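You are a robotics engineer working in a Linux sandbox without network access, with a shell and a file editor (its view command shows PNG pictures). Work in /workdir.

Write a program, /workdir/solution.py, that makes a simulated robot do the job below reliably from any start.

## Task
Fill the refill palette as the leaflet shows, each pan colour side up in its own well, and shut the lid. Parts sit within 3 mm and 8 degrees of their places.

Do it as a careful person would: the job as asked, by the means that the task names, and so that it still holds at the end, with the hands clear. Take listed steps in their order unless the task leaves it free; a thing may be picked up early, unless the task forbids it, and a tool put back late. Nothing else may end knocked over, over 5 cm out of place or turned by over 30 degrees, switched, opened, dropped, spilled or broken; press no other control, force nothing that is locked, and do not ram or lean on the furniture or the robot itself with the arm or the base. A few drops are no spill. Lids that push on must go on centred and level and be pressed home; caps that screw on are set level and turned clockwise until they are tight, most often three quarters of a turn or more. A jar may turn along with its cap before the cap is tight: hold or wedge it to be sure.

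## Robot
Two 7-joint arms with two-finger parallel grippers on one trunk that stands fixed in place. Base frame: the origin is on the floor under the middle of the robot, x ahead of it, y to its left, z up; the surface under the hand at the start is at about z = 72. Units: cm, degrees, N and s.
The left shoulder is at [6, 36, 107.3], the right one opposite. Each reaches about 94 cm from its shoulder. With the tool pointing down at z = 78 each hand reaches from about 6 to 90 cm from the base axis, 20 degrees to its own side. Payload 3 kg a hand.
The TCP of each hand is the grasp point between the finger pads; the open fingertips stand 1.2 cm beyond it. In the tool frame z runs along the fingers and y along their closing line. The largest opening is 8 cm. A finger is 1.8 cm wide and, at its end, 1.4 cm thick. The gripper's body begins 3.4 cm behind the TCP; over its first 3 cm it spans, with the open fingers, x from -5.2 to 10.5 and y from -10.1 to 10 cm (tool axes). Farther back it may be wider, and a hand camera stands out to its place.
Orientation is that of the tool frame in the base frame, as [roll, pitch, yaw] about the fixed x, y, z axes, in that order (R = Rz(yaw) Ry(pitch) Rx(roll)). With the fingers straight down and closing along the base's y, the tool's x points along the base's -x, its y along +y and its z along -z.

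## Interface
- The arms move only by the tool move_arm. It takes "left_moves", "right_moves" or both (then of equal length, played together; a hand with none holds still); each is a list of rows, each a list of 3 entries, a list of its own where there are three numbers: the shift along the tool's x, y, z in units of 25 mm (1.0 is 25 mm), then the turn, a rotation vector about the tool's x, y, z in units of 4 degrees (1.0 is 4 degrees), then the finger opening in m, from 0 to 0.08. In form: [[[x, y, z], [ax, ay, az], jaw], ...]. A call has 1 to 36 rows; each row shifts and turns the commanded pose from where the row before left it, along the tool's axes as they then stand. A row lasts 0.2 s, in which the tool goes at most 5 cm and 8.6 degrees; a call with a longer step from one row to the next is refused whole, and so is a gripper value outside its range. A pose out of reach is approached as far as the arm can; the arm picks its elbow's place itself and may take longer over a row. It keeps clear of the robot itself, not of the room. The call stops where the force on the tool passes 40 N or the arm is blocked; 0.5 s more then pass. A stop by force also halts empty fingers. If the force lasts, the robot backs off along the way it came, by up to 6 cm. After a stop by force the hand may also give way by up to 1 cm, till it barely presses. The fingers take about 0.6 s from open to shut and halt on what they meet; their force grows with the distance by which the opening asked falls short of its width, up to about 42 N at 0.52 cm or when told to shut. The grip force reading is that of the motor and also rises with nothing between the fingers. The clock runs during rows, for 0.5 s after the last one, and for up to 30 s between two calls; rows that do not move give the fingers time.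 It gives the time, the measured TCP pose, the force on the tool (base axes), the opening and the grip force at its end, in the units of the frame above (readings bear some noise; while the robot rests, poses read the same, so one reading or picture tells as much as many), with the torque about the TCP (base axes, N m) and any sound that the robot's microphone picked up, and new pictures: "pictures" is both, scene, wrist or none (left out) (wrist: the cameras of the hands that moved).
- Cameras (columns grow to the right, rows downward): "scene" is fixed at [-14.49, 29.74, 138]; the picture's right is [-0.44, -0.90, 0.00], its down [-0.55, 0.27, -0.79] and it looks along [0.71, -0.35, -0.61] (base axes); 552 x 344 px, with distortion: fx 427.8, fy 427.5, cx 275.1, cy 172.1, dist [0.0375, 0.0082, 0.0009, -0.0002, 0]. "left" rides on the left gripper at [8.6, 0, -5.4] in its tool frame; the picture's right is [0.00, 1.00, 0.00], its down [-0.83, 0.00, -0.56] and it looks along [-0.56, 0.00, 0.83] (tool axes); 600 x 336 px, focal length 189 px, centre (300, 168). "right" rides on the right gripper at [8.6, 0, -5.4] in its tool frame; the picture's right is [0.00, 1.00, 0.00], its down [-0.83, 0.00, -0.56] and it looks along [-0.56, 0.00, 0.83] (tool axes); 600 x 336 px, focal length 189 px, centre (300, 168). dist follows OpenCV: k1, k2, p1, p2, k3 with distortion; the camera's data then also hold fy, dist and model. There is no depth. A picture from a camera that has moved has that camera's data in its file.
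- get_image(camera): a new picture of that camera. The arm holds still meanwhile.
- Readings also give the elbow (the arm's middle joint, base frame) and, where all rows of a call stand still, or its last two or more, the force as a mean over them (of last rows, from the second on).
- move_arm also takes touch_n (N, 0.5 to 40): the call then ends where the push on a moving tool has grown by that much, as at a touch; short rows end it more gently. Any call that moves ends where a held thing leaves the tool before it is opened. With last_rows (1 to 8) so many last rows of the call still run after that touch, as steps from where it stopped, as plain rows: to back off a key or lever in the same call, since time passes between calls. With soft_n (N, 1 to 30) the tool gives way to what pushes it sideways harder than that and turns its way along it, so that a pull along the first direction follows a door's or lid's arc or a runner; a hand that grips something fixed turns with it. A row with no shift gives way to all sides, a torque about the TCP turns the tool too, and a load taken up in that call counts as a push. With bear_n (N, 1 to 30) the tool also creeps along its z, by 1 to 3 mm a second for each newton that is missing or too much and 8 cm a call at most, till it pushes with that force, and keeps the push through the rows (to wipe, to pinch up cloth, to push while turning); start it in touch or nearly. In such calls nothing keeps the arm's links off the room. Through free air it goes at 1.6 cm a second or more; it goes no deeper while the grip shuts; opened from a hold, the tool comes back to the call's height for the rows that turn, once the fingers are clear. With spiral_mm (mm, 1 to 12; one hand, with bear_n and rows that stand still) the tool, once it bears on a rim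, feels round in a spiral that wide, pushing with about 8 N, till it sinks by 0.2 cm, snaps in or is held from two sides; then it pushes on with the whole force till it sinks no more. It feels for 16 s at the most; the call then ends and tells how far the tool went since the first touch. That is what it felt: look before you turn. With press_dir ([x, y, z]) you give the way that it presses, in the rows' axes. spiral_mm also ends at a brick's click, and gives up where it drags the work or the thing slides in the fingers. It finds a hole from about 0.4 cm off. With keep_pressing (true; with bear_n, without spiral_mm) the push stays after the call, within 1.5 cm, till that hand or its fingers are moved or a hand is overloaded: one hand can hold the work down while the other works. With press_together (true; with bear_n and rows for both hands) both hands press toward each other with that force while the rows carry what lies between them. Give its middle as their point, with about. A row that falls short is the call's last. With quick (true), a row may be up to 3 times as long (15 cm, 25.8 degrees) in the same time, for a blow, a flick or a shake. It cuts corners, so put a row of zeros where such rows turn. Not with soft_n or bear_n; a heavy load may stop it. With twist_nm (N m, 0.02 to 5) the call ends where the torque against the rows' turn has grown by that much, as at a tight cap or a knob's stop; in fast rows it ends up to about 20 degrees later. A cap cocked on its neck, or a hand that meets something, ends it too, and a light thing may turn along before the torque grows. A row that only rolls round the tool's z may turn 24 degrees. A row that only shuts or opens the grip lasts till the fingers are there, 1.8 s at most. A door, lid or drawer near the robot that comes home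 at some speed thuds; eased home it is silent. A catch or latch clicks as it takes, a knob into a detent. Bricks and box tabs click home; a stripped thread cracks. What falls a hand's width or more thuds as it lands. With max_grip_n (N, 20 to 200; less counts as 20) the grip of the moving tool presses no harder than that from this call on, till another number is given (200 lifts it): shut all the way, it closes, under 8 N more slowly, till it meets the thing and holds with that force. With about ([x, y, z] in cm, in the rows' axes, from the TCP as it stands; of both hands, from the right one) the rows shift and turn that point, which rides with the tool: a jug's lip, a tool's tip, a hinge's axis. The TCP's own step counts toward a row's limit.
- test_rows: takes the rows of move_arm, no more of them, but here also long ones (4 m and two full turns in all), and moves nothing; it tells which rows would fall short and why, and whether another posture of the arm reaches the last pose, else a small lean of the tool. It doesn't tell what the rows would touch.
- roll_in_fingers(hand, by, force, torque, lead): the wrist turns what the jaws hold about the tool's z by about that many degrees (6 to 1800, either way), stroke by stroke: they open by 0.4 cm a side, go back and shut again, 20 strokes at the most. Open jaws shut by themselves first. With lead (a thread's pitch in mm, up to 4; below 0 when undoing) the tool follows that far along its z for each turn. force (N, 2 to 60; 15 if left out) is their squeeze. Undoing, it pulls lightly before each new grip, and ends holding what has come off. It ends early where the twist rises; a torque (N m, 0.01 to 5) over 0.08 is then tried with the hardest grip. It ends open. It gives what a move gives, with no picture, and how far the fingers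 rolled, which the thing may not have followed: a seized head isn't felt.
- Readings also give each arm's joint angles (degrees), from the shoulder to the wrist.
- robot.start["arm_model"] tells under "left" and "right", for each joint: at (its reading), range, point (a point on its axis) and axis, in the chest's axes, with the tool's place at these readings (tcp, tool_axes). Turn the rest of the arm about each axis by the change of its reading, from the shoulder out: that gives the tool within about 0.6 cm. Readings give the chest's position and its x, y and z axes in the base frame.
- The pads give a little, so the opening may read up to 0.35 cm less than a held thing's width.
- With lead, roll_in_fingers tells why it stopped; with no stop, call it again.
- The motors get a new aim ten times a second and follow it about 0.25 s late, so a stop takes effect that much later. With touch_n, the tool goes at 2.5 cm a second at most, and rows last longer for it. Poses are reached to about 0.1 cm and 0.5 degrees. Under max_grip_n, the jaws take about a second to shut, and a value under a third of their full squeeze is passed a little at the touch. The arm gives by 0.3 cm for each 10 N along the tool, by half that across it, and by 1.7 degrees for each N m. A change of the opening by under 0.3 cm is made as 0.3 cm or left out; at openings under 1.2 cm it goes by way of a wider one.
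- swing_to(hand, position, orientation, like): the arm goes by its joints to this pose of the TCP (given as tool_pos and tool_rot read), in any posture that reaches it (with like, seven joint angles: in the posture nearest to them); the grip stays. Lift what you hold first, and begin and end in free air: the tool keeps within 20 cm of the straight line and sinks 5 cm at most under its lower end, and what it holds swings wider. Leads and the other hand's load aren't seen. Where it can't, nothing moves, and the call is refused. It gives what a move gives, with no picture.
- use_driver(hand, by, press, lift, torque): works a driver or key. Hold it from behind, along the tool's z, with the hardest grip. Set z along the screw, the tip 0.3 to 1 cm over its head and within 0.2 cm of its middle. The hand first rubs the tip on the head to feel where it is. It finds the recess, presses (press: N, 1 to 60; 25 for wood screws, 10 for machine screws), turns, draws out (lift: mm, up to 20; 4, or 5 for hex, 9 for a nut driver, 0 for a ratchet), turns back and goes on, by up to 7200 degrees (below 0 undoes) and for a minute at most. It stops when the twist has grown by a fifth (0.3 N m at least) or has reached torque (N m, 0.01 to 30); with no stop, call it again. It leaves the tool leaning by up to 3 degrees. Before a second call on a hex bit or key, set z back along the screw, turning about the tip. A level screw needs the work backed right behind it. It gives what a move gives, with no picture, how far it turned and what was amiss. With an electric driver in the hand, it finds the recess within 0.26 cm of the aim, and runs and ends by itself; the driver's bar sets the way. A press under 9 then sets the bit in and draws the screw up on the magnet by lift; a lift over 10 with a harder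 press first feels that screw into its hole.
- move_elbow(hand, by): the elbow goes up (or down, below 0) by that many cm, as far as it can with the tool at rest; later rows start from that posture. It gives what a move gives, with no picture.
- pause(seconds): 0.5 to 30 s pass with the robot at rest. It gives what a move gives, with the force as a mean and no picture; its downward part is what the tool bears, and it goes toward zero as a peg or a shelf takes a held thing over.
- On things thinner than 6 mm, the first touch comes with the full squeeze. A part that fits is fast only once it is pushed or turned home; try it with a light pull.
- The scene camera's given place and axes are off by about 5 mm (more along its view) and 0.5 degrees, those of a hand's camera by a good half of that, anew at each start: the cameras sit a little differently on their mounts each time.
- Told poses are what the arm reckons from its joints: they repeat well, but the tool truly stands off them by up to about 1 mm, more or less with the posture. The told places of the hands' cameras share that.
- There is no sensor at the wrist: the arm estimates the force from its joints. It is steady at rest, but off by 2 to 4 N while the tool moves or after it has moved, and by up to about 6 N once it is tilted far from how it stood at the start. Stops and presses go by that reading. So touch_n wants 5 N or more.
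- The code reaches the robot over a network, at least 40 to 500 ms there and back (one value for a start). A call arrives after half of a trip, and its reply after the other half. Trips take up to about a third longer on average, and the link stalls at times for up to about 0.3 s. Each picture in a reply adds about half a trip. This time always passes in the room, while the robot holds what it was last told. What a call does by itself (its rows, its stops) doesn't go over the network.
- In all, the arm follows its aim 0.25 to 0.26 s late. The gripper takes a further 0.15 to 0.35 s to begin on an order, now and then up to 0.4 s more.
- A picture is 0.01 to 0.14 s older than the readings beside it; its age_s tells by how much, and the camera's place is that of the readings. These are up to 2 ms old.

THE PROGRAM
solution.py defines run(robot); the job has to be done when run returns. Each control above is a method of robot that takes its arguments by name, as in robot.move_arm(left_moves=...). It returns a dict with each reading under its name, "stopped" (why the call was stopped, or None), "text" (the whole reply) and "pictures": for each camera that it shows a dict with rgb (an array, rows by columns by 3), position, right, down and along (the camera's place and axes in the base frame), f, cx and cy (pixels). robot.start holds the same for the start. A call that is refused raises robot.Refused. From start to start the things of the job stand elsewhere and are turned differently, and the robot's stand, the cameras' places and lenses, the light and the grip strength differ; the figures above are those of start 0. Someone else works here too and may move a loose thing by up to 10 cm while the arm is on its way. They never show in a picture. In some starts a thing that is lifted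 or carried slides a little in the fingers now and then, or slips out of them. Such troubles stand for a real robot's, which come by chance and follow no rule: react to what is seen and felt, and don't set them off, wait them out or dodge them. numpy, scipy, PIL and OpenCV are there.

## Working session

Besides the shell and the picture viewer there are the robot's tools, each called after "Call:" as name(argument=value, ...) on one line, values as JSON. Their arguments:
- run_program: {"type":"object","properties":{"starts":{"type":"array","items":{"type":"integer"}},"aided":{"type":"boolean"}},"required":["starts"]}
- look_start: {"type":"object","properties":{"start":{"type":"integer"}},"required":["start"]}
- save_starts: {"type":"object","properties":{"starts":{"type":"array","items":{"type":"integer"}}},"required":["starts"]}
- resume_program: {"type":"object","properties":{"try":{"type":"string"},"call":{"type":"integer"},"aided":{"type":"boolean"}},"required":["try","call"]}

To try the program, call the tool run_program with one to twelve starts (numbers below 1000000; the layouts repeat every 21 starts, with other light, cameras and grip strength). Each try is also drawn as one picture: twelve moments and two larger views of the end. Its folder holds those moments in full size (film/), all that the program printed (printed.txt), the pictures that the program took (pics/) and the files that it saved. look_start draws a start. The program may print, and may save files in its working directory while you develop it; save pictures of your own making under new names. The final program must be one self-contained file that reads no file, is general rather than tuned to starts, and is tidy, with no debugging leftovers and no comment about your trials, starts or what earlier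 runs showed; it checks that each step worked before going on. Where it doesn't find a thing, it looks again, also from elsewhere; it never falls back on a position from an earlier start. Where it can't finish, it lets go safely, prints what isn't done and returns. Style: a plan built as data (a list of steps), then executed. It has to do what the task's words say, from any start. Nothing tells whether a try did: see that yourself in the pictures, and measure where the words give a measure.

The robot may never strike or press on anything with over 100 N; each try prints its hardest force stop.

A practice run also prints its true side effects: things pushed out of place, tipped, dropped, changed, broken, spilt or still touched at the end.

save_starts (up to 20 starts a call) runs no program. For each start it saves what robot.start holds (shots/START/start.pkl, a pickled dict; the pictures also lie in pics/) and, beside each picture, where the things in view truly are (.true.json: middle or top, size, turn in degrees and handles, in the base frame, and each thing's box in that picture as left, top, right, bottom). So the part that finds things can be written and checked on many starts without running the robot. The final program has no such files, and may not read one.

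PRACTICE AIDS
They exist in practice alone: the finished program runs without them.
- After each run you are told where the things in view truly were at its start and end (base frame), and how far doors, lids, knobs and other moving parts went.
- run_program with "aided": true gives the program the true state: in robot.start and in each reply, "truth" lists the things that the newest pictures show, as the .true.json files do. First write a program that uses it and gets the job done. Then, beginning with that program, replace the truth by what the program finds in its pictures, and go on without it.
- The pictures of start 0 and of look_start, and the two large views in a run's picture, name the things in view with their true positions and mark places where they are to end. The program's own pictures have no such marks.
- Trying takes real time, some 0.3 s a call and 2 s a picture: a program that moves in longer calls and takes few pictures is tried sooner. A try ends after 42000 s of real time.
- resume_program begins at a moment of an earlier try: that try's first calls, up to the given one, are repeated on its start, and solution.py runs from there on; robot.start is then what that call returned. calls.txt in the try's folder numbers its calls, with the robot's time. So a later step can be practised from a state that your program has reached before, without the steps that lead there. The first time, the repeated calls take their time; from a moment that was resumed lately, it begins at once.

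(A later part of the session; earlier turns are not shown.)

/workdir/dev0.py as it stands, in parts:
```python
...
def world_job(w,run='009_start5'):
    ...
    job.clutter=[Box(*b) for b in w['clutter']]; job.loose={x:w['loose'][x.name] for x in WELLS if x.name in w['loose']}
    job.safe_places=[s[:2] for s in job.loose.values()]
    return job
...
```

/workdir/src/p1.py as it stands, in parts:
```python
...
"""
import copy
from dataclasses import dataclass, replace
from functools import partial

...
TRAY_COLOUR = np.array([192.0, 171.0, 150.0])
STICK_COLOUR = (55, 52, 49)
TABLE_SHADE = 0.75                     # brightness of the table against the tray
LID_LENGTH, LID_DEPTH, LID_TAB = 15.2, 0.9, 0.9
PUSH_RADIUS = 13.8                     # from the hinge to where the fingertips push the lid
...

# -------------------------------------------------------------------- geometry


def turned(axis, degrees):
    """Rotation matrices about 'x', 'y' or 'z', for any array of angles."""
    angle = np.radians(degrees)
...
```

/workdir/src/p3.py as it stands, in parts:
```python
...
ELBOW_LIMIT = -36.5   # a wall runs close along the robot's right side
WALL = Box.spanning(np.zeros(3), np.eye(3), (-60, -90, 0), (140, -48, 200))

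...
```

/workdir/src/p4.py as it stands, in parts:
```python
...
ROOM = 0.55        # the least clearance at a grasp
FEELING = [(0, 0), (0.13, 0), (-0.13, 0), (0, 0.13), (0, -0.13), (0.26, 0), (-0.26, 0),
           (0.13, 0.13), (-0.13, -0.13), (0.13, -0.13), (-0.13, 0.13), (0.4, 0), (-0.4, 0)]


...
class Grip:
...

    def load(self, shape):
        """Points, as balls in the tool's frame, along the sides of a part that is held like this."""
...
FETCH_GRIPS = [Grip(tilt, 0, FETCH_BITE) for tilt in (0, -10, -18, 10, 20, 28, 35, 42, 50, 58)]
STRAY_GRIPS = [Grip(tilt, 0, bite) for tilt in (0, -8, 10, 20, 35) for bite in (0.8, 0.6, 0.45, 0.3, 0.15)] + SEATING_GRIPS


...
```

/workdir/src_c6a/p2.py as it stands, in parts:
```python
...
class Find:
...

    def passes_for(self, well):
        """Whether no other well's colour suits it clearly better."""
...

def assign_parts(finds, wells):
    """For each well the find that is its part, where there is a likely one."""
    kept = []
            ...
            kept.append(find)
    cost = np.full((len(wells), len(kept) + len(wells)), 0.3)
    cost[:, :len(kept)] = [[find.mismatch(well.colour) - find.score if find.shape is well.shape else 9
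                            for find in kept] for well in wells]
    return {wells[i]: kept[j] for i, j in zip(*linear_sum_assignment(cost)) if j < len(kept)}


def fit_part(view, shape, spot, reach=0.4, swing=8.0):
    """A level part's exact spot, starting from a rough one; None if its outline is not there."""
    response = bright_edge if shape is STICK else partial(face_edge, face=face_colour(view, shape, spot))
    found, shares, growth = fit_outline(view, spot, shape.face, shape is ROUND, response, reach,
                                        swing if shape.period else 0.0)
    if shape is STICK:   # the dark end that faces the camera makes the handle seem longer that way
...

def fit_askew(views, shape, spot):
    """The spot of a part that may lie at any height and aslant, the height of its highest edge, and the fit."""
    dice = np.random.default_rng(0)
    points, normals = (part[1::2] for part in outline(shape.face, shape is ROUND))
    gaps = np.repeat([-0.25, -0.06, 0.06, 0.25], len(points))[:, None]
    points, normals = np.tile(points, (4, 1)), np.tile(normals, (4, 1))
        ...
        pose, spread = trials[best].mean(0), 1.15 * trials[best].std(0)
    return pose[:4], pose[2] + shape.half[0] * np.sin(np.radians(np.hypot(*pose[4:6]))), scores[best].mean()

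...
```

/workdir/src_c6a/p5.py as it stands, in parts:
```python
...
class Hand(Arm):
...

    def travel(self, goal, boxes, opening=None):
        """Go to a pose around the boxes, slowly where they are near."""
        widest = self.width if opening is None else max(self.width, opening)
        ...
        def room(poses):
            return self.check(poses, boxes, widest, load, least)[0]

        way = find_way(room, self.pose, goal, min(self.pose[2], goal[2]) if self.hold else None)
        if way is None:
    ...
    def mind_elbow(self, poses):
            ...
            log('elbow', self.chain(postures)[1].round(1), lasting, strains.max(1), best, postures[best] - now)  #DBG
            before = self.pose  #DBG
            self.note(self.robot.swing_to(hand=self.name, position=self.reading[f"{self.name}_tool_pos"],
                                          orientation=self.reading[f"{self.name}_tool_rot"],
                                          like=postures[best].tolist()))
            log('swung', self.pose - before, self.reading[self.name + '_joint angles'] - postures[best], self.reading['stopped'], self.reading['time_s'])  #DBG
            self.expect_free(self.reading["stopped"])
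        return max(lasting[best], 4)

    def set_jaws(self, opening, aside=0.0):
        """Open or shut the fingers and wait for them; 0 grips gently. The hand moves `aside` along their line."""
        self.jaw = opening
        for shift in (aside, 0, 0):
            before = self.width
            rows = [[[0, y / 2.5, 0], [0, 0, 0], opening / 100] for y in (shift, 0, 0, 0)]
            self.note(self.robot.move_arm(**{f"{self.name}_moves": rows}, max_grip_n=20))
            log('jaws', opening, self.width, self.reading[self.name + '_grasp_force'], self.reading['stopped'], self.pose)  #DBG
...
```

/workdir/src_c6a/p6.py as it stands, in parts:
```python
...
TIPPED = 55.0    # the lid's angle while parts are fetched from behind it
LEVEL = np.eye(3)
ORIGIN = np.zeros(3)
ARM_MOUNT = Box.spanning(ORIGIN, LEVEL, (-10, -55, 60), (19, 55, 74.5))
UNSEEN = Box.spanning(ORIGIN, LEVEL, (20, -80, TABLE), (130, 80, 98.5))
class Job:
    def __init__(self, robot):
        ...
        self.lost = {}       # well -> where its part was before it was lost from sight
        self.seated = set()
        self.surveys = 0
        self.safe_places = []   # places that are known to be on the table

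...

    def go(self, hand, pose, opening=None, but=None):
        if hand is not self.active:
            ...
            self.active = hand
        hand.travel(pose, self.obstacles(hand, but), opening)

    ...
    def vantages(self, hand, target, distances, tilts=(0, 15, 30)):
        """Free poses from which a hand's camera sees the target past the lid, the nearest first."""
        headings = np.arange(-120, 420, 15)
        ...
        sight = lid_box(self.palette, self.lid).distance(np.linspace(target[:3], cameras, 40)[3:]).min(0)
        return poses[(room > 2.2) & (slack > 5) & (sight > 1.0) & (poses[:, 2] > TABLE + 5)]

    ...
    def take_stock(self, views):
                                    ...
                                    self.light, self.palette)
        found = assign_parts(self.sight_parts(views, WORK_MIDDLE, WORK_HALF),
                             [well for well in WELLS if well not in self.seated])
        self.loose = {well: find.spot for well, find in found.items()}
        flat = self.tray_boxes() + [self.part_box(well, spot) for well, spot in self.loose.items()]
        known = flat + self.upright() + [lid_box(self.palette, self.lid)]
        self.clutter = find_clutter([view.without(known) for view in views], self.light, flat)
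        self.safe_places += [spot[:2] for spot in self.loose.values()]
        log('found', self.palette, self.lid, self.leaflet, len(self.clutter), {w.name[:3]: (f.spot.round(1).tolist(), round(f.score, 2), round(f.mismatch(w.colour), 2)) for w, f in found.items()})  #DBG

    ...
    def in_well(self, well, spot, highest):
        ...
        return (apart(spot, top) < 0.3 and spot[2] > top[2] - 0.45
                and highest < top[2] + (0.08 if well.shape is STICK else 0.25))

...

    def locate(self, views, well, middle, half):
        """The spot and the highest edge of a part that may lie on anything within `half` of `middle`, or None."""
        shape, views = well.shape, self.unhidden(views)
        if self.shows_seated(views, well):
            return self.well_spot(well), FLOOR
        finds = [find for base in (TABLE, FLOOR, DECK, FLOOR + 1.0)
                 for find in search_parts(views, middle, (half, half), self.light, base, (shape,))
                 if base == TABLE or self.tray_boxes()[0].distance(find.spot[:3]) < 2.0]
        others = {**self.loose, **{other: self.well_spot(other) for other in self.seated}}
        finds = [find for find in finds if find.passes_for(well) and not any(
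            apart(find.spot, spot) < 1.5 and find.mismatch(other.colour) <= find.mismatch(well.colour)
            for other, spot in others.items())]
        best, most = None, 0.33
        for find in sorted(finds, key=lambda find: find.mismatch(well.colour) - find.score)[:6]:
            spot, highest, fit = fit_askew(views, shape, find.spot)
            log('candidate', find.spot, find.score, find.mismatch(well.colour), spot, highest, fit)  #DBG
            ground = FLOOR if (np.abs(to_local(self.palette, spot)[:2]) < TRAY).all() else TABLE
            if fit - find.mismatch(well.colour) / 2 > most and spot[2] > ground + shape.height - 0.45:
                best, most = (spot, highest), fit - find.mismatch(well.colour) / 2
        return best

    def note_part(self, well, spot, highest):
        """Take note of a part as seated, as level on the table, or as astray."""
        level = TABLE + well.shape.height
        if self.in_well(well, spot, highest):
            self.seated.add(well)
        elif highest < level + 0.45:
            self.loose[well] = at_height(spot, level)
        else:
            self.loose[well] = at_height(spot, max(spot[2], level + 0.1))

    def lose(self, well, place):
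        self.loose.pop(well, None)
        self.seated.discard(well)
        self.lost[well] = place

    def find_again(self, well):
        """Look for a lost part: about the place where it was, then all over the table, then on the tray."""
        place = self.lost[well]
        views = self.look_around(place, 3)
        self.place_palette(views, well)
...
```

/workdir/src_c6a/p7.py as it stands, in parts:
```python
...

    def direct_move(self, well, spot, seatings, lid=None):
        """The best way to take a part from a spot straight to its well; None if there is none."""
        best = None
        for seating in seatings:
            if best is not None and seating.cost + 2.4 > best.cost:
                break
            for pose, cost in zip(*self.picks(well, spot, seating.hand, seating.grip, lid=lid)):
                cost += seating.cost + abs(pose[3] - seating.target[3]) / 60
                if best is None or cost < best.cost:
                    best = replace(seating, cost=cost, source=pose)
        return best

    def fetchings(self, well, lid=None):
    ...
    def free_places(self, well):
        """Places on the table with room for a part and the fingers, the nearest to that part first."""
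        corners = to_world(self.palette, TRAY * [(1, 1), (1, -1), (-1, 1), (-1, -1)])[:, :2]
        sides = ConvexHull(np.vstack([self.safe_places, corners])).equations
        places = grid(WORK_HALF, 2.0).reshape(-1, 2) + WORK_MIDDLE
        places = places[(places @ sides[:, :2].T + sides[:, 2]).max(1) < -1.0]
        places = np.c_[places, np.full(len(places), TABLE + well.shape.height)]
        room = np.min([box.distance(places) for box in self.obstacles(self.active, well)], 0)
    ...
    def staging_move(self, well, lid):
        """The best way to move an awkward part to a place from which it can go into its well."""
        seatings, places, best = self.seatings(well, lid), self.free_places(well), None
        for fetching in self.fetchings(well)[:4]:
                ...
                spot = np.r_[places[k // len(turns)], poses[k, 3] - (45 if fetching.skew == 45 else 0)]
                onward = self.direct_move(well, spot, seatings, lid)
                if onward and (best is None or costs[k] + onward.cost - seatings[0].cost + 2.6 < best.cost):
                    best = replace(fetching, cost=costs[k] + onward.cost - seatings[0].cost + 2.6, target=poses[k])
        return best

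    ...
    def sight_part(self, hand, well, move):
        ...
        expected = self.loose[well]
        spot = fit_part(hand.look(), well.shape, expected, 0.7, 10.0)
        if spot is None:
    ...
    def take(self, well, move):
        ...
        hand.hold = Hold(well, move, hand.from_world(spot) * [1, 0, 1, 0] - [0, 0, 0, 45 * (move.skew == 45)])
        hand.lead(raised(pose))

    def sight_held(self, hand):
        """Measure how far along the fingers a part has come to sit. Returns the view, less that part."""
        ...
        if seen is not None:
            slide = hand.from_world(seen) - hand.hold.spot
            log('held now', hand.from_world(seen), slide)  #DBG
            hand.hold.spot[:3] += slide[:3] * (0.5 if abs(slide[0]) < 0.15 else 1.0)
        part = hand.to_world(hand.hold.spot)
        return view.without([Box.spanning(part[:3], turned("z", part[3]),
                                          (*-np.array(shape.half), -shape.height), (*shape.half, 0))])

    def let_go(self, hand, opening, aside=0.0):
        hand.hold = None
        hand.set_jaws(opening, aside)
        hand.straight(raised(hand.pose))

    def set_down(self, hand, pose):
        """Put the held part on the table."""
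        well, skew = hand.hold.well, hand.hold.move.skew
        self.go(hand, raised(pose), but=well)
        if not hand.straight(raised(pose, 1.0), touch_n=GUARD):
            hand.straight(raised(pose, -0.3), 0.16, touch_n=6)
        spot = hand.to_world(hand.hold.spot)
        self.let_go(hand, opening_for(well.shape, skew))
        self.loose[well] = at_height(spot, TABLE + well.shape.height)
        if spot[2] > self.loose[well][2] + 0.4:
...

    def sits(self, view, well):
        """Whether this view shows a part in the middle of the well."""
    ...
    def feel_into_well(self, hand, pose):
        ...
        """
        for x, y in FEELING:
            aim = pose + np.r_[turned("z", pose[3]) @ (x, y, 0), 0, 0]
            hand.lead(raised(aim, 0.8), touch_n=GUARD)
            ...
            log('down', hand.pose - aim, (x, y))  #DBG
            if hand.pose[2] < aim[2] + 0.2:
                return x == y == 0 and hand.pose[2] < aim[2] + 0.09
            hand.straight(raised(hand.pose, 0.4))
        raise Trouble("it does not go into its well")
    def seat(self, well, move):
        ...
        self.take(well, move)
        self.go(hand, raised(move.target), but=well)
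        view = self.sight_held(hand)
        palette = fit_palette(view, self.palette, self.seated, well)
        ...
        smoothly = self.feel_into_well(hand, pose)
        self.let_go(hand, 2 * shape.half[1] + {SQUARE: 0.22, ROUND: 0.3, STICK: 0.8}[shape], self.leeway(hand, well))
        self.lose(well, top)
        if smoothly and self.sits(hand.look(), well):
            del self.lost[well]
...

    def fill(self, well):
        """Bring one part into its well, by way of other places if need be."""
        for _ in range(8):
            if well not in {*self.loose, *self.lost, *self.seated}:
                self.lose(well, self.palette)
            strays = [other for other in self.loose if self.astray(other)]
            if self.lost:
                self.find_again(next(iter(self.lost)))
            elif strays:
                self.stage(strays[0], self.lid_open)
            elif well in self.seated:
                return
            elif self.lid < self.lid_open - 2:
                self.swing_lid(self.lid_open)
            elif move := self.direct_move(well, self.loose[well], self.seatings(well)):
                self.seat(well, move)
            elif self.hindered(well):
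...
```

```bash
cd /workdir && python - <<'E'
from sub import sub
sub('p1',('''STICK_COLOUR = (55, 52, 49)
''','''STICK_COLOUR = (55, 52, 49)
TIN_COLOUR = np.array([150.0, 148.0, 142.0])    # a pan's underside, where it does not glint
'''))
sub('p2',('''    def passes_for(self, well):''','''    def unlike_tin(self):
        """The mismatch with bare tin, which may glint."""
        return self.mismatch(TIN_COLOUR * np.clip(self.colour.mean() / TIN_COLOUR.mean(), 0.8, 2.0))

    def passes_for(self, well):'''),
('''def assign_parts(finds, wells):
    """For each well the find that is its part, where there is a likely one."""''',
'''def assign_parts(finds, wells, known):
    """For each well the find that is its part, where there is a likely one; `known` spots decide close calls."""'''),
('''    cost = np.full((len(wells), len(kept) + len(wells)), 0.3)
    cost[:, :len(kept)] = [[find.mismatch(well.colour) - find.score if find.shape is well.shape else 9
                            for find in kept] for well in wells]
''','''    cost = np.full((len(wells), len(kept) + len(wells)), 0.18)
    for i, well in enumerate(wells):
        for j, find in enumerate(kept):
            familiar = well in known and apart(known[well], find.spot) < 1.5
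            cost[i, j] = find.mismatch(well.colour) - find.score - 0.15 * familiar if find.shape is well.shape else 9
'''),
('''def fit_part(view, shape, spot, reach=0.4, swing=8.0):''','''def fit_part(view, shape, spot, reach=0.4, swing=8.0, inverted=False):'''),
('''    found, shares, growth = fit_outline(view, spot, shape.face, shape is ROUND, response, reach,
                                        swing if shape.period else 0.0)''',
'''    found, shares, growth = fit_outline(view, spot, shape.half if inverted else shape.face, shape is ROUND,
                                        response, reach, swing if shape.period else 0.0)'''),
('''def fit_askew(views, shape, spot):''','''def fit_askew(views, shape, spot, inverted=False):'''),
('''outline(shape.face, shape is ROUND))
    gaps''','''outline(shape.half if inverted else shape.face, shape is ROUND))
    gaps'''),
('''    return pose[:4], pose[2] + shape.half[0]''','''    log('askew', inverted, pose, scores[best].mean())  #DBG
    return pose[:4], pose[2] + shape.half[0]'''))
sub('p4',('''FEELING = [(0, 0), (0.13, 0), (-0.13, 0), (0, 0.13), (0, -0.13), (0.26, 0), (-0.26, 0),
           (0.13, 0.13), (-0.13, -0.13), (0.13, -0.13), (-0.13, 0.13), (0.4, 0), (-0.4, 0)]
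''','''UPENDED = -32.0    # the hand's tilt when it stands a pan on its edge
AIM = 0.05         # a held part sits this much farther from the camera than it seems
FEELING = [(0, 0), (0.13, 0), (-0.13, 0), (0, 0.13), (0, -0.13), (0.27, 0), (-0.27, 0), (0.42, 0), (-0.42, 0), (0, 0)]
'''),
('''    def load(self, shape):''','''    def upended(self, shape, places, heading):
        """The poses at which the hand, leaning the other way, stands a pan so that it will topple onto `places`."""
        swing, thickness = self.tilt - UPENDED, shape.height / 2
        centre = (-shape.half[0] - thickness, 0, TABLE + np.abs(turned("y", swing)[2]) @ (*shape.half, thickness))
        tcp = centre + turned("y", swing) @ self.poses((0, 0, thickness), 0)[:3]
        return np.c_[places[:, :2], np.zeros((len(places), 3))] + (*(turned("z", heading) @ tcp), heading, UPENDED)

    def load(self, shape):'''),
('''STRAY_GRIPS = [Grip(tilt, 0, bite) for tilt in (0, -8, 10, 20, 35) for bite in (0.8, 0.6, 0.45, 0.3, 0.15)] + SEATING_GRIPS
''','''STRAY_GRIPS = SEATING_GRIPS + [Grip(tilt, 0, bite)
                               for tilt in (0, -8, 10, 20, 35) for bite in (0.8, 0.6, 0.45, 0.3, 0.15)]
TURNING_GRIPS = {SQUARE: Grip(50, -0.85, 0.75), ROUND: Grip(50, -0.35, 0.75)}
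TOPPLING = Grip(0, 0, 0.7)
'''))
sub('p5',('''    def travel(self, goal, boxes, opening=None):
        """Go to a pose around the boxes, slowly where they are near."""''',
'''    def travel(self, goal, boxes, opening=None, inland=None):
        """Go to a pose around the boxes, slowly where they are near; a part is carried where `inland` is over 0."""'''),
('''            return self.check(poses, boxes, widest, load, least)[0]

        way = find_way(room, self.pose, goal, min(self.pose[2], goal[2]) if self.hold else None)''',
'''            clear = self.check(poses, boxes, widest, load, least)[0]
            return np.minimum(clear, inland(poses) + 1.5) if self.hold else clear

        way = find_way(room, self.pose, goal, self.hold is not None)'''),
('''            before = self.pose  #DBG
            self.note(self.robot.swing_to(hand=self.name, position=self.reading[f"{self.name}_tool_pos"],
                                          orientation=self.reading[f"{self.name}_tool_rot"],
                                          like=postures[best].tolist()))
            log('swung', self.pose - before, self.reading[self.name + '_joint angles'] - postures[best], self.reading['stopped'], self.reading['time_s'])  #DBG
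            self.expect_free(self.reading["stopped"])
        return max(lasting[best], 4)
''','''            self.swing_elbow(postures[0], postures[best])
        return max(lasting[best], 4)

    def swing_elbow(self, now, wanted):
        """Change the posture with the tool at rest; a wide swing lets the tool dip, so near the table it is parted."""
        first, last = self.chain(np.array([now, wanted]))[1]
        parts = int(np.abs(wanted - now).max() / 16) + 1 if self.pose[2] < TABLE + 7 else 1
        place = {"position": self.reading[f"{self.name}_tool_pos"], "orientation": self.reading[f"{self.name}_tool_rot"]}
        for posture in self.swivelled(now, np.linspace(first, last, parts + 1)[1:]):
            before = self.pose  #DBG
            self.note(self.robot.swing_to(hand=self.name, like=posture.tolist(), **place))
            log('swung', parts, self.pose - before, self.reading[self.name + '_joint angles'] - posture, self.reading['stopped'], self.reading['time_s'])  #DBG
            self.expect_free(self.reading["stopped"])
'''),
('''    def set_jaws(self, opening, aside=0.0):
        """Open or shut the fingers and wait for them; 0 grips gently. The hand moves `aside` along their line."""
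        self.jaw = opening
        for shift in (aside, 0, 0):
            before = self.width
            rows = [[[0, y / 2.5, 0], [0, 0, 0], opening / 100] for y in (shift, 0, 0, 0)]
''','''    def set_jaws(self, opening, shift=ORIGIN):
        """Open or shut the fingers and wait for them; 0 grips gently. Meanwhile the hand shifts, in its own axes."""
        self.jaw = opening
        for first in (shift, ORIGIN, ORIGIN):
            before = self.width
            rows = [[np.divide(step, 2.5).tolist(), [0, 0, 0], opening / 100] for step in [first] + [ORIGIN] * 3]
'''))
sub('p6',('''LEVEL = np.eye(3)
ORIGIN = np.zeros(3)
''','''SEARCHES = 6     # how often a lost part is looked for
'''),
('''        self.seated = set()
''','''        self.searches = Counter()
        self.inverted = set()   # wells whose loose part lies upside down
        self.seated = set()
'''),
('''    def go(self, hand, pose, opening=None, but=None):''','''    def inland(self, points):
        """How far points lie inside the piece of the table that things are known to stand on."""
        known = [self.safe_places, to_world(self.palette, TRAY * [(1, 1), (1, -1), (-1, 1), (-1, -1)])[:, :2]]
        if self.leaflet is not None:
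            known.append(to_world(self.leaflet, [(side * (LEAFLET_WIDTH / 2 - 3), 0) for side in (-1, 1)])[:, :2])
        sides = ConvexHull(np.vstack(known)).equations
        return -(points[:, :2] @ sides[:, :2].T + sides[:, 2]).max(1)

    def go(self, hand, pose, opening=None, but=None):'''),
('''self.obstacles(hand, but), opening)''','''self.obstacles(hand, but), opening, self.inland)'''),
('''        self.safe_places = []   # places that are known to be on the table''','''        self.safe_places = np.zeros((0, 2))   # places that are known to be on the table'''),
('''        """Free poses from which a hand's camera sees the target past the lid, the nearest first."""''',
'''        """Free poses from which a hand's camera sees the target, past the lid if that can be."""'''),
('''        return poses[(room > 2.2) & (slack > 5) & (sight > 1.0) & (poses[:, 2] > TABLE + 5)]''',
'''        free = (room > 2.2) & (slack > 5) & (poses[:, 2] > TABLE + 5)
        return poses[free & (sight > 1.0) if (free & (sight > 1.0)).sum() > 8 else free]'''),
('''        found = assign_parts(self.sight_parts(views, WORK_MIDDLE, WORK_HALF),
                             [well for well in WELLS if well not in self.seated])
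        self.loose = {well: find.spot for well, find in found.items()}
''','''        odd = {well: spot for well, spot in self.loose.items() if well in self.inverted or self.astray(well)}
        finds = [find for find in self.sight_parts(views, WORK_MIDDLE, WORK_HALF)
                 if all(apart(find.spot, spot) > 1.9 for spot in odd.values())]
        found = assign_parts(finds, [well for well in WELLS if well not in {*self.seated, *odd}], self.loose)
        self.loose = {**odd, **{well: find.spot for well, find in found.items()}}
        self.lost = {well: place for well, place in self.lost.items() if well not in found}
'''),
('''        self.safe_places += [spot[:2] for spot in self.loose.values()]
''','''        self.safe_places = np.vstack([self.safe_places, *[find.spot[:2] for find in found.values() if find.score > 0.25]])
'''),
('''top[2] + (0.08 if well.shape is STICK else 0.25))''','''top[2] + (0.08 if well.shape is STICK else 0.3))'''))
p=open('src/p6.py').read(); i=p.index('    def locate(')
p=p[:i]+'''    def locate(self, views, well, middle, half):
        """Take note of a part that may lie on anything, either way up, within `half` of `middle`, if it shows."""
        shape, views = well.shape, self.unhidden(views)
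        if self.shows_seated(views, well):
            return self.note_part(well, self.well_spot(well), FLOOR, False)
        finds = [find for base in (TABLE, FLOOR, DECK, FLOOR + 1.0)
                 for find in search_parts(views, middle, (half, half), self.light, base, (shape,))
                 if base == TABLE or self.tray_boxes()[0].distance(find.spot[:3]) < 2.0]
        for inverted in (False,) if shape is STICK else (False, True):
            suits = {find: find.unlike_tin() + 0.1 if inverted else find.mismatch(well.colour) for find in finds}
            likely = [find for find in finds if (suits[find] < 0.3 if inverted else find.passes_for(well))
                      and not self.accounted_for(find, suits[find])]
            best, most = None, 0.33
            for find in sorted(likely, key=lambda find: suits[find] - find.score)[:6]:
                spot, highest, fit = fit_askew(views, shape, find.spot, inverted)
                log('candidate', inverted, find.spot, find.score, suits[find], spot, highest, fit)  #DBG
                ground = FLOOR if (np.abs(to_local(self.palette, spot)[:2]) < TRAY).all() else TABLE
                if fit - suits[find] / 2 > most and spot[2] > ground + shape.height - 0.45:
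                    best, most = (spot, highest), fit - suits[find] / 2
            if best:
                return self.note_part(well, *best, inverted)

    def accounted_for(self, find, mismatch):
        """Whether a part that is known to lie there suits a find at least as well as that."""
        known = {**self.loose, **{well: self.well_spot(well) for well in self.seated}}
        return any(apart(find.spot, spot) < 1.5 and (well in self.inverted or find.mismatch(well.colour) <= mismatch)
                   for well, spot in known.items())

    def note_part(self, well, spot, highest, inverted):
        """Take note of a part as seated, as level on the table, or as astray."""
        log('FOUND', well.name, spot, highest, inverted)  #DBG
        level = TABLE + well.shape.height
        del self.lost[well]
        if inverted:
            self.inverted.add(well)
        if self.in_well(well, spot, highest) and not inverted:
            self.seated.add(well)
        elif highest < level + 0.45:
            self.loose[well] = at_height(spot, level)
        else:
            self.loose[well] = at_height(spot, max(spot[2], level + 0.1))

    def lose(self, well, place):
        self.loose.pop(well, None)
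        self.seated.discard(well)
        self.inverted.discard(well)
        self.lost[well], self.searches[well] = place, 0

    def find_again(self, well):
        """Look for a lost part, each time in another way: where it was, all over the table, on the tray."""
        lap, way = divmod(self.searches[well], 3)
        self.searches[well] += 1
        if way == 1:
            return self.survey()
        place, count, half = (self.palette, 4, 17) if way else (self.lost[well], 3, 13)
        views = self.look_around(place, count + lap, (24, 30) if lap else (17, 21, 26))
        self.place_palette(views, well)
        self.locate(views, well, place, half + 7 * lap)
'''
open('src/p6.py','w').write(p)
sub('p1',("import copy\n","import copy\nfrom collections import Counter\n"),
('''# -------------------------------------------------------------------- geometry

''','''# -------------------------------------------------------------------- geometry

ORIGIN, LEVEL = np.zeros(3), np.eye(3)

'''))
sub('p3',("WALL = Box.spanning(np.zeros(3), np.eye(3),","WALL = Box.spanning(ORIGIN, LEVEL,"))
sub('p7',('''    def direct_move(self, well, spot, seatings, lid=None):
        """The best way to take a part from a spot straight to its well; None if there is none."""
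        best = None
        for seating in seatings:
            if best is not None and seating.cost + 2.4 > best.cost:
                break
            for pose, cost in zip(*self.picks(well, spot, seating.hand, seating.grip, lid=lid)):
                cost += seating.cost + abs(pose[3] - seating.target[3]) / 60
                if best is None or cost < best.cost:
                    best = replace(seating, cost=cost, source=pose)
        return best
''','''    def upendings(self, well, lid=None):
        """The ways to stand an upside-down pan on its edge at a free place."""
        grip, places, moves = TURNING_GRIPS[well.shape], self.free_places(well), []
        for hand in self.hands:
            boxes, best = self.obstacles(hand, well, lid), []
            for heading in headings_on(30, 0):
                poses = grip.upended(well.shape, places, heading)
                costs = grasp_costs(hand, poses, boxes, opening_for(well.shape), 0.9) + 4 * (hand is not self.active)
                costs += apart_all(poses, self.loose[well]) / 8 + np.maximum(6 - self.inland(poses), 0) / 2
                best += [Move(costs[k], hand, grip, 0.0, None, poses[k]) for k in np.argsort(costs)[:1]]
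            moves += sorted(best, key=lambda move: move.cost)[:3]
        return sorted((move for move in moves if np.isfinite(move.cost)), key=lambda move: move.cost)

    def endings(self, well, lid=None):
        """The ways in which a part's next move may end, the best first."""
        return self.upendings(well, lid) if well in self.inverted else self.seatings(well, lid)

    def direct_move(self, well, spot, endings, lid=None):
        """The best way to take a part from a spot straight to one of these endings; None if there is none."""
        best = None
        for ending in endings:
            if best is not None and ending.cost + 2.4 > best.cost:
                break
            for pose, cost in zip(*self.picks(well, spot, ending.hand, ending.grip, lid=lid)):
                cost += ending.cost + abs(pose[3] - ending.target[3]) / 60
                if best is None or cost < best.cost:
                    best = replace(ending, cost=cost, source=pose)
        return best
'''.replace(", 0.9) + 4",") + 4")),
('''        corners = to_world(self.palette, TRAY * [(1, 1), (1, -1), (-1, 1), (-1, -1)])[:, :2]
        sides = ConvexHull(np.vstack([self.safe_places, corners])).equations
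        places = grid(WORK_HALF, 2.0).reshape(-1, 2) + WORK_MIDDLE
        places = places[(places @ sides[:, :2].T + sides[:, 2]).max(1) < -1.0]
''','''        places = grid(WORK_HALF, 2.0).reshape(-1, 2) + WORK_MIDDLE
        places = places[self.inland(places) > 1.0]
'''),
('''to a place from which it can go into its well."""
        seatings, places, best = self.seatings(well, lid), self.free_places(well), None''',
'''to a place from which it can go on."""
        endings, places, best = self.endings(well, lid), self.free_places(well), None'''),
('''                onward = self.direct_move(well, spot, seatings, lid)
                if onward and (best is None or costs[k] + onward.cost - seatings[0].cost + 2.6 < best.cost):
                    best = replace(fetching, cost=costs[k] + onward.cost - seatings[0].cost + 2.6, target=poses[k])
''','''                onward = self.direct_move(well, spot, endings, lid)
                cost = costs[k] + onward.cost - endings[0].cost + 2.6 if onward else np.inf
                if cost < (np.inf if best is None else best.cost):
                    best = replace(fetching, cost=cost, target=poses[k])
'''),
('''expected, 0.7, 10.0)''','''expected, 0.7, 10.0, well in self.inverted)'''),
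('''        hand.lead(raised(pose))

    def sight_held''','''        hand.lead(raised(pose, LIFT))

    def sight_held'''),
('''            slide = hand.from_world(seen) - hand.hold.spot
            log('held now', hand.from_world(seen), slide)  #DBG
            hand.hold.spot[:3] += slide[:3] * (0.5 if abs(slide[0]) < 0.15 else 1.0)
''','''            slide = hand.from_world(seen) - hand.hold.spot
            log('held now', hand.from_world(seen), slide)  #DBG
            if slide[0] > 0.15:    # a part that has sunk in the fingers seems to have come toward the camera
                hand.hold.spot[2] += slide[0] * (hand.hold.spot[2] - CAMERA[2]) / CAMERA[0]
            elif slide[0] < 0:
                hand.hold.spot[:3] += slide[:3] / 2
'''),
('''    def let_go(self, hand, opening, aside=0.0):
        hand.hold = None
        hand.set_jaws(opening, aside)
        hand.straight(raised(hand.pose))

    def set_down(self, hand, pose):
        """Put the held part on the table."""
        well, skew = hand.hold.well, hand.hold.move.skew
        self.go(hand, raised(pose), but=well)
        if not hand.straight(raised(pose, 1.0), touch_n=GUARD):
            hand.straight(raised(pose, -0.3), 0.16, touch_n=6)
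        spot = hand.to_world(hand.hold.spot)
        self.let_go(hand, opening_for(well.shape, skew))
        self.loose[well]''','''    def let_go(self, hand, opening, shift=ORIGIN):
        hand.hold = None
        hand.set_jaws(opening, shift)
        hand.straight(raised(hand.pose))

    def put_down(self, hand, pose):
        """Lower the held part till it touches the table, and let go. Returns where its top's middle then was."""
        well, skew = hand.hold.well, hand.hold.move.skew
        self.go(hand, raised(pose, LIFT), but=well)
        if not hand.straight(raised(pose, 1.0), touch_n=GUARD):
            hand.straight(raised(pose, -0.3), 0.16, touch_n=6)
        spot = hand.to_world(hand.hold.spot)
        log('put', hand.pose - pose, spot)  #DBG
        self.let_go(hand, opening_for(well.shape, skew))
        return spot

    def set_down(self, hand, pose):
        """Put the held part flat on the table."""
        well = hand.hold.well
        spot = self.put_down(hand, pose)
        self.loose[well]'''),
('''    def sits(self, view, well):''','''    def turn_over(self, well, move):
        """Stand an upside-down pan on its edge and topple it onto its underside."""
        log('TURN', well.name, move.hand.name, move.grip, move.source, move.target, move.cost)  #DBG
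        self.take(well, move)
        underside = self.put_down(move.hand, move.target)
        self.topple(well, np.r_[to_world(underside, (-well.shape.height / 2, 0))[:2],
                                TABLE + 2 * well.shape.half[0], underside[3]])

    def topple(self, well, spot):
        """Push over a pan that stands on its edge, with its top at a spot and its underside facing along the yaw."""
        self.lose(well, spot)
        strokes = [(hand, TOPPLING.poses(to_world(spot, [(-2.6, 0), (0.6, 0)]), heading))
                   for hand in self.hands for heading in headings_on(180, spot[3])]
        costs = [grasp_costs(hand, poses, self.obstacles(hand), 1.0).max() + 4 * (hand is not self.active)
                 + effort(hand.pose, poses[0]) / 20 for hand, poses in strokes]
        if np.isinf(min(costs)):
            raise Trouble("no hand can topple it")
        hand, (start, end) = strokes[np.argmin(costs)]
        log('TOPPLE', spot, hand.name, start, end)  #DBG
        self.go(hand, raised(start), 1.0)
        hand.lead(start, touch_n=GUARD)
        hand.straight(end, 0.4, touch_n=GUARD)
        hand.straight(raised(hand.pose))

    def sits(self, view, well):'''),
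('''        for x, y in FEELING:
            aim = pose + np.r_[turned("z", pose[3]) @ (x, y, 0), 0, 0]''','''        rim = -np.inf
        for x, y in FEELING:
            aim = pose + np.r_[turned("z", pose[3]) @ (x + AIM, y, 0), 0, 0]'''),
('''            if hand.pose[2] < aim[2] + 0.2:
                return x == y == 0 and hand.pose[2] < aim[2] + 0.09
''','''            if hand.pose[2] < max(aim[2] + 0.11, rim - 0.42):
                return np.isinf(rim)
            rim = max(rim, hand.pose[2])
'''),
('''        self.go(hand, raised(move.target), but=well)
        view''','''        self.go(hand, raised(move.target, LIFT + TABLE - FLOOR), but=well)
        if self.seated >= set(CHIPPED) - {well}:    # the last chip shows under the part only from higher up
            hand.lead(raised(move.target))
        view'''),
('''        self.let_go(hand, 2 * shape.half[1] + {SQUARE: 0.22, ROUND: 0.3, STICK: 0.8}[shape], self.leeway(hand, well))
''','''        self.let_go(hand, 2 * shape.half[1] + {SQUARE: 0.22, ROUND: 0.3, STICK: 0.8}[shape],
                    (0, self.leeway(hand, well), -0.12))
'''))
p=open('src/p7.py').read(); i=p.index('    def fill(')
p=p[:i]+'''    def fill(self, well):
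        """Bring one part into its well, by way of other places if need be."""
        for _ in range(14):
            if well not in {*self.loose, *self.lost, *self.seated}:
                self.lose(well, self.palette)
            sought = [other for other in self.lost if self.searches[other] < SEARCHES]
            strays = [other for other in self.loose if self.astray(other)]
            if sought:
                self.find_again(sought[0])
            elif well in self.lost:
                raise Trouble(f"the {well.name} is not to be seen")
            elif strays:
                self.stage(strays[0], self.lid_open)
            elif well in self.seated:
                return
            elif self.lid < self.lid_open - 2:
                self.swing_lid(self.lid_open)
            elif move := self.direct_move(well, self.loose[well], self.endings(well)):
                (self.turn_over if well in self.inverted else self.seat)(well, move)
            elif self.hindered(well):
                self.clear_behind_lid()
            else:
                self.stage(well, self.lid)
        raise Trouble("it does not get nearer to its well")
'''
open('src/p7.py','w').write(p)
sub('p8',("not self.direct_move(well, spot, self.seatings(well))","not self.direct_move(well, spot, self.endings(well))"))
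E
sed -i 's/CAP=900/CAP=1500/' devtail.py; sed -i 's/job.safe_places=\[s\[:2\] for s in job.loose.values()\]/job.safe_places=np.array(w.get("safe") or [s[:2] for s in job.loose.values()])/' dev0.py
cat > t15.py <<'E'
from t13 import *
ims=[]
for run in sys.argv[1:]:
    st,calls,S=rec(run); cs=[i+1 for i,c in enumerate(calls) if c[0]=='get_image'][:7]; vs=[pic(run,c) for c in cs]
    for run,c,job,hand,w,g,a,b,way in cases([run]):
        boxes=job.obstacles(hand,w); ld=g.load(w.shape); a=raised(a,LIFT); b=b.copy(); b[2]=a[2]; wd=2*w.shape.half[1]; t=time.time()
        least=min(hand.check([a,b],[],wd)[1].min()-2,0)
        y=find_way(lambda p:np.minimum(hand.check(p,boxes,wd,ld,least)[0],job.inland(p)+1.5),a,b,True)
        print(c,w.name[:4],'FAIL' if y is None else 'n%d rise%.0f len%.0f'%(len(y),max(p[2] for p in y)-a[2],sum(effort(p,q) for p,q in zip([a]+y,y))),'%.0fs'%(time.time()-t),end=' | ',flush=True)
    print()
E
timeout 560 python t15.py 013_start0 014_start1 014_start3 014_start7 014_start9
```

```text
100 oran n5 rise0 len70 5s | 418 high n4 rise0 len88 4s | 436 rose n5 rise0 len91 3s | 467 bron n4 rise14 len53 4s | 480 bron n4 rise14 len53 4s | 495 bron n5 rise0 len72 1s | 
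104 oran n5 rise0 len111 2s | 121 pink n4 rise0 len76 5s | 132 bron n5 rise0 len76 5s | 
200 gree n3 rise0 len49 1s | 249 red  n4 rise14 len55 4s | 268 pink n2 rise0 len57 1s | 285 brow n4 rise0 len70 1s | 337 blue n4 rise0 len68 1s | 425 grey n4 rise0 len59 1s | 441 blac n4 rise0 len44 1s | 
81 pink n3 rise0 len50 4s | 126 blue n3 rise0 len43 1s | 149 whit n4 rise14 len57 4s | 162 yell n5 rise14 len55 6s | 181 yell n5 rise14 len56 6s | 263 red  n5 rise14 len48 6s | 307 brow n7 rise0 len102 7s | 340 teal n4 rise14 len72 5s | 390 grey n2 rise20 len62 5s | 451 blac n4 rise14 len55 5s | 
201 pink n6 rise0 len66 5s | 
```

```bash
cd /workdir && cat > t17.py <<'E'
from t13 import *
HIGH={467,249,149,162,263,340,390,451}
for run,c,job,hand,w,g,a,b,way in cases(['013_start0','014_start3','014_start7']):
    if c not in HIGH: continue
    boxes=job.obstacles(hand,w); ld=g.load(w.shape); out=[]
    for tilts in ((g.tilt,),(g.tilt,-15,15,30)):
        xs=np.arange(24,96,1.5); ys=np.arange(-40,56,1.5); hs=np.arange(-90,400,10); ts=np.unique(tilts)
        G=np.stack(np.meshgrid(xs,ys,[a[2]+2.7],hs,ts,indexing='ij'),-1)[:,:,0]; P=G.reshape(-1,5); r=np.full(len(P),-9.); inl=job.inland(P)+1.5; ok=inl>0.9
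        r[ok]=np.minimum(inl[ok],np.concatenate([hand.check(p,boxes,2.6,ld)[0] for p in np.array_split(P[ok],100)])); r=r.reshape(G.shape[:-1])
        for m in (1.5,1.0):
            lab,n=ndimage.label(r>m); lab=lab.ravel(); ok=lab>0
            la,lb=[set(lab[ok][effort(P[ok],raised(e,2.7))<4.0]) for e in (a,b)]
            out.append(bool(la&lb))
    print(c,w.name[:6],hand.name,a[3],b[3],out,flush=True)
E
timeout 570 python t17.py
```

```text
467 bronze left 30.0 16.41 [False, True, True, True]
249 red pa left 130.17 160.4 [False, False, False, False]
149 white  left 249.8 230.23 [False, True, True, True]
162 yellow left 240.0 229.9 [False, False, True, True]
263 red pa left 229.88 230.06 [False, False, True, True]
340 teal p left 249.9 230.17 [False, False, True, True]
390 grey p left 250.0 230.22 [False, False, True, True]
451 black  left 262.0 230.2 [False, False, True, True]
```

```bash
cd /workdir && python - <<'E'
from sub import sub
sub('p3',('''def scatter(ends, count, rises):
    """Random poses about and between two ends, at these heights over them."""''','''def scatter(ends, count, rises, leans):
    """Random poses about and between two ends, raised and tilted by these amounts."""'''),
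('''    return np.unique(poses, axis=0)
''','''    poses[:, 4] += dice.choice(leans, count)
    return np.unique(poses, axis=0)
'''),
('''    low, free = (0,), (0, 0, 0, 2, 4, 8, 14, 20, 26)
    for count, rises, margin in [(1200, low, 1.5), (3000, low, 1.0)] * carrying + [(250, free, 1.5), (900, free, 0.7)]:
        nodes = scatter(ends, count, rises)
''','''    for margin, *spread in LOW_SEARCHES * carrying + FREE_SEARCHES:
        nodes = scatter(ends, *spread)
'''),
('''def scatter(''','''# The tries at a way: the least room along it, then the count, rises and leans of the poses that it may pass.
LOW_SEARCHES = [(1.5, 1500, (0,), (0,)), (1.1, 6000, (0, 0, 1.5), (-12, 0, 15, 30))]
FREE_SEARCHES = [(margin, count, (0, 0, 0, 2, 4, 8, 14, 20, 26), (0,)) for margin, count in ((1.5, 250), (0.7, 900))]


def scatter('''))
sub('p5',('''            clear = self.check(poses, boxes, widest, load, least)[0]
            return np.minimum(clear, inland(poses) + 1.5) if self.hold else clear
''','''            clear = inland(poses) + 1.5 if self.hold else np.full(len(poses), np.inf)
            over = clear > -3
            if over.any():
                clear[over] = np.minimum(clear[over], self.check(poses[over], boxes, widest, load, least)[0])
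            return clear
'''))
E
sed -i 's/^        y=find_way.*/        def room(p):\n            c=job.inland(p)+1.5; o=c>-3\n            if o.any(): c[o]=np.minimum(c[o],hand.check(p[o],boxes,wd,ld,least)[0])\n            return c\n        y=find_way(room,a,b,True)/' t15.py
timeout 560 python t15.py 013_start0 014_start1 014_start3 014_start7 014_start9 &
cd /workdir; cat > t8.py <<'E'
from dev0 import *
exec(open('v/oldway.py').read())
W=pickle.load(open('v/worlds3.pkl','rb')); rng=np.random.default_rng(0)
for k in map(int,sys.argv[1:]):
    job=world_job(W[k]); R=[]
    for well in WELLS[::2]:
        if well not in job.loose: continue
        m=job.direct_move(well,job.loose[well],job.seatings(well))
        if not m: continue
        h=m.hand; V=job.vantages(h,job.palette,(17,21))
        for a,b in ((V[rng.integers(len(V))],raised(m.source)),(raised(m.target),h.rest),(raised(m.target),raised(m.source))):
            B=job.obstacles(h); least=min(h.check([a,b],[],5.0)[1].min()-2,0); r=[]
            for f,x in ((old_way,None),(find_way,False)):
                t=time.time(); y=f(lambda p:h.check(p,B,5.0,(),least)[0],a,b,x)
                r+=[time.time()-t,np.nan if y is None else sum(effort(p,q) for p,q in zip([a]+y,y)),np.nan if y is None else len(y)]
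            R.append(r)
    R=np.array(R); print(k,len(R),np.nanmean(R,0),np.isnan(R).sum(0),R.max(0)[[0,3]],flush=True)
E
timeout 500 python t8.py 0 1 3 7 9; wait
```

```text
100 oran n5 rise0 len77 2s | 0 24 [ 0.14 61.53  1.33  0.07 61.3   1.42] [0 0 0 0 0 0] [0.74 0.31]
418 high n5 rise0 len79 5s | 436 rose n6 rise0 len96 1s | 1 15 [ 0.19 49.69  1.2   0.06 49.47  1.2 ] [0 0 0 0 0 0] [1.17 0.27]
467 bron n5 rise2 len59 5s | 3 21 [ 0.12 51.95  1.38  0.09 52.42  1.33] [0 0 0 0 0 0] [0.5  0.46]
480 bron n5 rise2 len59 5s | 7 18 [ 0.11 51.66  1.33  0.08 52.36  1.33] [0 0 0 0 0 0] [0.6  0.33]
495 bron n4 rise2 len75 4s | 9 21 [ 0.09 51.04  1.19  0.06 50.54  1.29] [0 0 0 0 0 0] [0.46 0.3 ]

104 oran n4 rise0 len106 2s | 121 pink n4 rise0 len83 6s | 132 bron n5 rise0 len86 2s | 
200 gree n4 rise0 len45 1s | 249 red  n4 rise14 len55 5s | 268 pink n4 rise0 len50 2s | 285 brow n4 rise0 len65 1s | 337 blue n5 rise0 len67 7s | 425 grey n4 rise0 len72 2s | 441 blac n4 rise0 len45 1s | 
81 pink n5 rise0 len74 2s | 126 blue n4 rise0 len42 1s | 149 whit n4 rise14 len57 7s | 162 yell n5 rise14 len55 9s | 181 yell n5 rise14 len56 9s | 263 red  n5 rise14 len48 9s | 307 brow n5 rise2 len101 9s | 340 teal n4 rise14 len72 7s | 390 grey n2 rise20 len62 8s | 451 blac n4 rise14 len55 8s | 
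201 pink n4 rise0 len63 6s | 
```

```bash
cd /workdir && cat > t17.py <<'E'
from t13 import *
from scipy.sparse import coo_matrix
HIGH={149,340,451}
for run,c,job,hand,w,g,a,b,way in cases(['014_start7']):
    if c not in HIGH: continue
    boxes=job.obstacles(hand,w); ld=g.load(w.shape)
    xs=np.arange(24,96,1.5); ys=np.arange(-40,56,1.5); hs=np.arange(-90,400,10); ts=np.array([-15,0,15,30.])
    G=np.stack(np.meshgrid(xs,ys,[a[2]+2.7],hs,ts,indexing='ij'),-1)[:,:,0]; P=G.reshape(-1,5); r=np.full(len(P),-9.); inl=job.inland(P)+1.5; ok=inl>0.9
    r[ok]=np.minimum(inl[ok],np.concatenate([hand.check(p,boxes,2.6,ld)[0] for p in np.array_split(P[ok],100)])); r=r.reshape(G.shape[:-1])
    I=np.arange(len(P)).reshape(r.shape); F=r>1.2; A=[];B=[]
    for ax in range(4):
        f,i=np.moveaxis(F,ax,0),np.moveaxis(I,ax,0); m=f[1:]&f[:-1]; A.append(i[1:][m]); B.append(i[:-1][m])
    A,B=np.concatenate(A),np.concatenate(B); gr=coo_matrix((effort(P[A],P[B]),(A,B)),(len(P),)*2).tocsr()
    s,e=[np.argmin(np.where(F.ravel(),effort(P,raised(x,2.7)),1e9)) for x in (a,b)]
    d,pr=dijkstra(gr,directed=False,indices=e,return_predecessors=True); ch=[s]
    while ch[-1]!=e and pr[ch[-1]]>=0: ch.append(pr[ch[-1]])
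    print(c,hand.name,'pal yaw',job.palette[3],d[s],' '.join('(%d,%d h%d t%d r%.1f)'%(*to_local(job.palette,P[k])[:2],P[k,3],P[k,4],r.ravel()[k]) for k in ch[::6]),flush=True)
E
timeout 570 python t17.py
```

```text
149 left pal yaw 320.2342913918485 124.5 (-4,26 h250 t-15 r2.9) (1,31 h240 t-15 r2.4) (7,31 h240 t-15 r1.8) (13,26 h240 t-15 r2.6) (18,20 h230 t-15 r2.0) (21,17 h200 t-15 r1.6) (22,12 h180 t-15 r2.5) (25,7 h190 t-15 r2.4) (23,5 h230 t-15 r2.2) (17,5 h230 t-15 r2.5) (10,4 h230 t-15 r2.1) (4,4 h230 t-15 r2.1) (-2,5 h230 t-15 r1.9) (-8,5 h230 t-15 r1.4)
340 left pal yaw 320.17431377327364 99.0 (14,20 h250 t0 r1.6) (17,21 h230 t-15 r2.1) (21,17 h210 t-15 r2.1) (22,13 h180 t-15 r1.3) (25,8 h190 t-15 r2.0) (23,7 h220 t-15 r1.6) (19,5 h230 t0 r1.9) (12,3 h230 t0 r1.6) (6,4 h230 t0 r1.7) (0,2 h230 t0 r1.8) (-6,1 h230 t0 r1.8)
451 left pal yaw 320.1727677463918 93.5 (2,26 h260 t0 r3.0) (4,28 h230 t-15 r2.3) (11,29 h230 t-15 r3.5) (17,22 h230 t-15 r2.0) (20,18 h210 t-15 r2.6) (23,14 h180 t-15 r1.4) (25,8 h180 t-15 r2.8) (23,6 h220 t-15 r1.9) (18,4 h230 t0 r2.4) (12,2 h230 t0 r1.8)
```

```bash
cd /workdir && cat > xflip.py <<'E'

WN={w.name.split()[0]:w for w in WELLS}
_fit_part=fit_part; PRETEND=[False]
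def fit_part(view,shape,spot,reach=0.4,swing=8.0,inverted=False): return _fit_part(view,shape,spot,reach,swing,inverted and not PRETEND[0])
_topple=Job.topple
def topple(s,well,spot):
    if PRETEND[0]:
        s.loose[well]=spot; s.look_around(at_height(spot,DECK),3); log('STANDING',well.name,spot)
    _topple(s,well,spot)
Job.topple=topple
def spoil(job,well):
    PRETEND[0]=True; job.inverted.add(well)
    try:
        for _ in range(3):
            m=job.direct_move(well,job.loose[well],job.endings(well))
            if m: job.turn_over(well,m); break
            job.stage(well,job.lid)
    finally: PRETEND[0]=False
PLAN=PLAN[:3]+[s for n in ('red','rose','grey','white') for s in (Step('spoil '+n,spoil,(WN[n],),tries=1),Step('fill '+n,Job.fill,(WN[n],),tries=2))]
CAP=520
E
python build.py dev xflip.py
```

```text
1963 lines
```

Call:
run_program(starts=[18], aided=true)

```text
start 18: the program ran to its end; ended at 955 s after 441 calls; force stops 0; side effects: none; picture: runs/015_start18/film.png
truly, at the start (base frame, cm): refill palette middle [53.3, -8.5, 72.6], turned 177.0 degrees; white eyeshadow pan middle [79.7, 7.2, 72.5], turned -32.0 degrees; yellow eyeshadow pan middle [82.9, 14.9, 72.5], turned -131.0 degrees; orange eyeshadow pan middle [70.5, 10.7, 72.5], turned -93.0 degrees; red eyeshadow pan middle [83.1, -1.2, 72.5], turned 19.0 degrees; pink eyeshadow pan middle [58.7, 18.9, 72.5], turned 99.0 degrees; brown eyeshadow pan middle [62.5, 9.0, 72.5], turned 103.0 degrees; green eyeshadow pan middle [61.0, 14.0, 72.5], turned 156.0 degrees; teal eyeshadow pan middle [72.6, 5.0, 72.5], turned -180.0 degrees; blue eyeshadow pan middle [75.5, -17.4, 72.5], turned -95.0 degrees; purple eyeshadow pan middle [53.0, 14.5, 72.5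], turned -82.0 degrees; grey eyeshadow pan middle [85.2, 9.3, 72.5], turned 80.0 degrees; black eyeshadow pan middle [67.2, 16.2, 72.5], turned 157.0 degrees; highlighter pan middle [52.5, 8.2, 72.5], turned 138.0 degrees; rose blush pan middle [34.5, -0.3, 72.5], turned -66.0 degrees; peach blush pan middle [25.0, 0.4, 72.5], turned 113.0 degrees
truly, at the end (base frame, cm): refill palette middle [53.3, -8.5, 72.6], turned 177.0 degrees; white eyeshadow pan middle [75.8, 12.3, 72.5], turned -150.0 degrees; yellow eyeshadow pan middle [82.9, 14.9, 72.5], turned -131.0 degrees; orange eyeshadow pan middle [70.5, 10.7, 72.5], turned -93.0 degrees; red eyeshadow pan middle [78.0, 0.3, 73.3], turned 90.0 degrees; pink eyeshadow pan middle [58.7, 18.9, 72.5], turned 99.0 degrees; brown eyeshadow pan middle [62.5, 9.0, 72.5], turned 103.0 degrees; green eyeshadow pan middle [61.0, 14.0, 72.5], turned 156.0 degrees; teal eyeshadow pan middle [72.6, 5.0, 72.5], turned -180.0 degrees; blue eyeshadow pan middle [75.5, -17.4, 72.5], turned -95.0 degrees; purple eyeshadow pan middle [53.0, 14.5, 72.5], turned -82.0 degrees; grey eyeshadow pan middle [78.1, -0.1, 75.1], turned 101.0 degrees; black eyeshadow pan middle [67.2, 16.2, 72.5], turned 157.0 degrees; highlighter pan middle [52.5, 8.2, 72.5], turned 138.0 degrees; rose blush pan middle [56.4, -5.7, 73.1], turned -50.0 degrees; peach blush pan middle [25.0, 0.4, 72.5], turned 113.0 degrees
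2, in attempt
    return _attempt(job,step)
  File "solution.py", line 1892, in attempt
    step.action(job, *step.arguments)
    ~~~~~~~~~~~^^^^^^^^^^^^^^^^^^^^^^
  File "solution.py", line 1958, in spoil
    m=job.direct_move(well,job.loose[well],job.endings(well))
                           ~~~~~~~~~^^^^^^
KeyError: Well(name='grey pan', shape=Shape(name='square', half=(1.3, 1.3), face=(1.18, 1.18), height=1.0, period=90.0, chip=0.52), place=(6.1499999999999995, 1.2), colour=(139, 137, 134))

441 calls; slips 0 troubles 3 []
```

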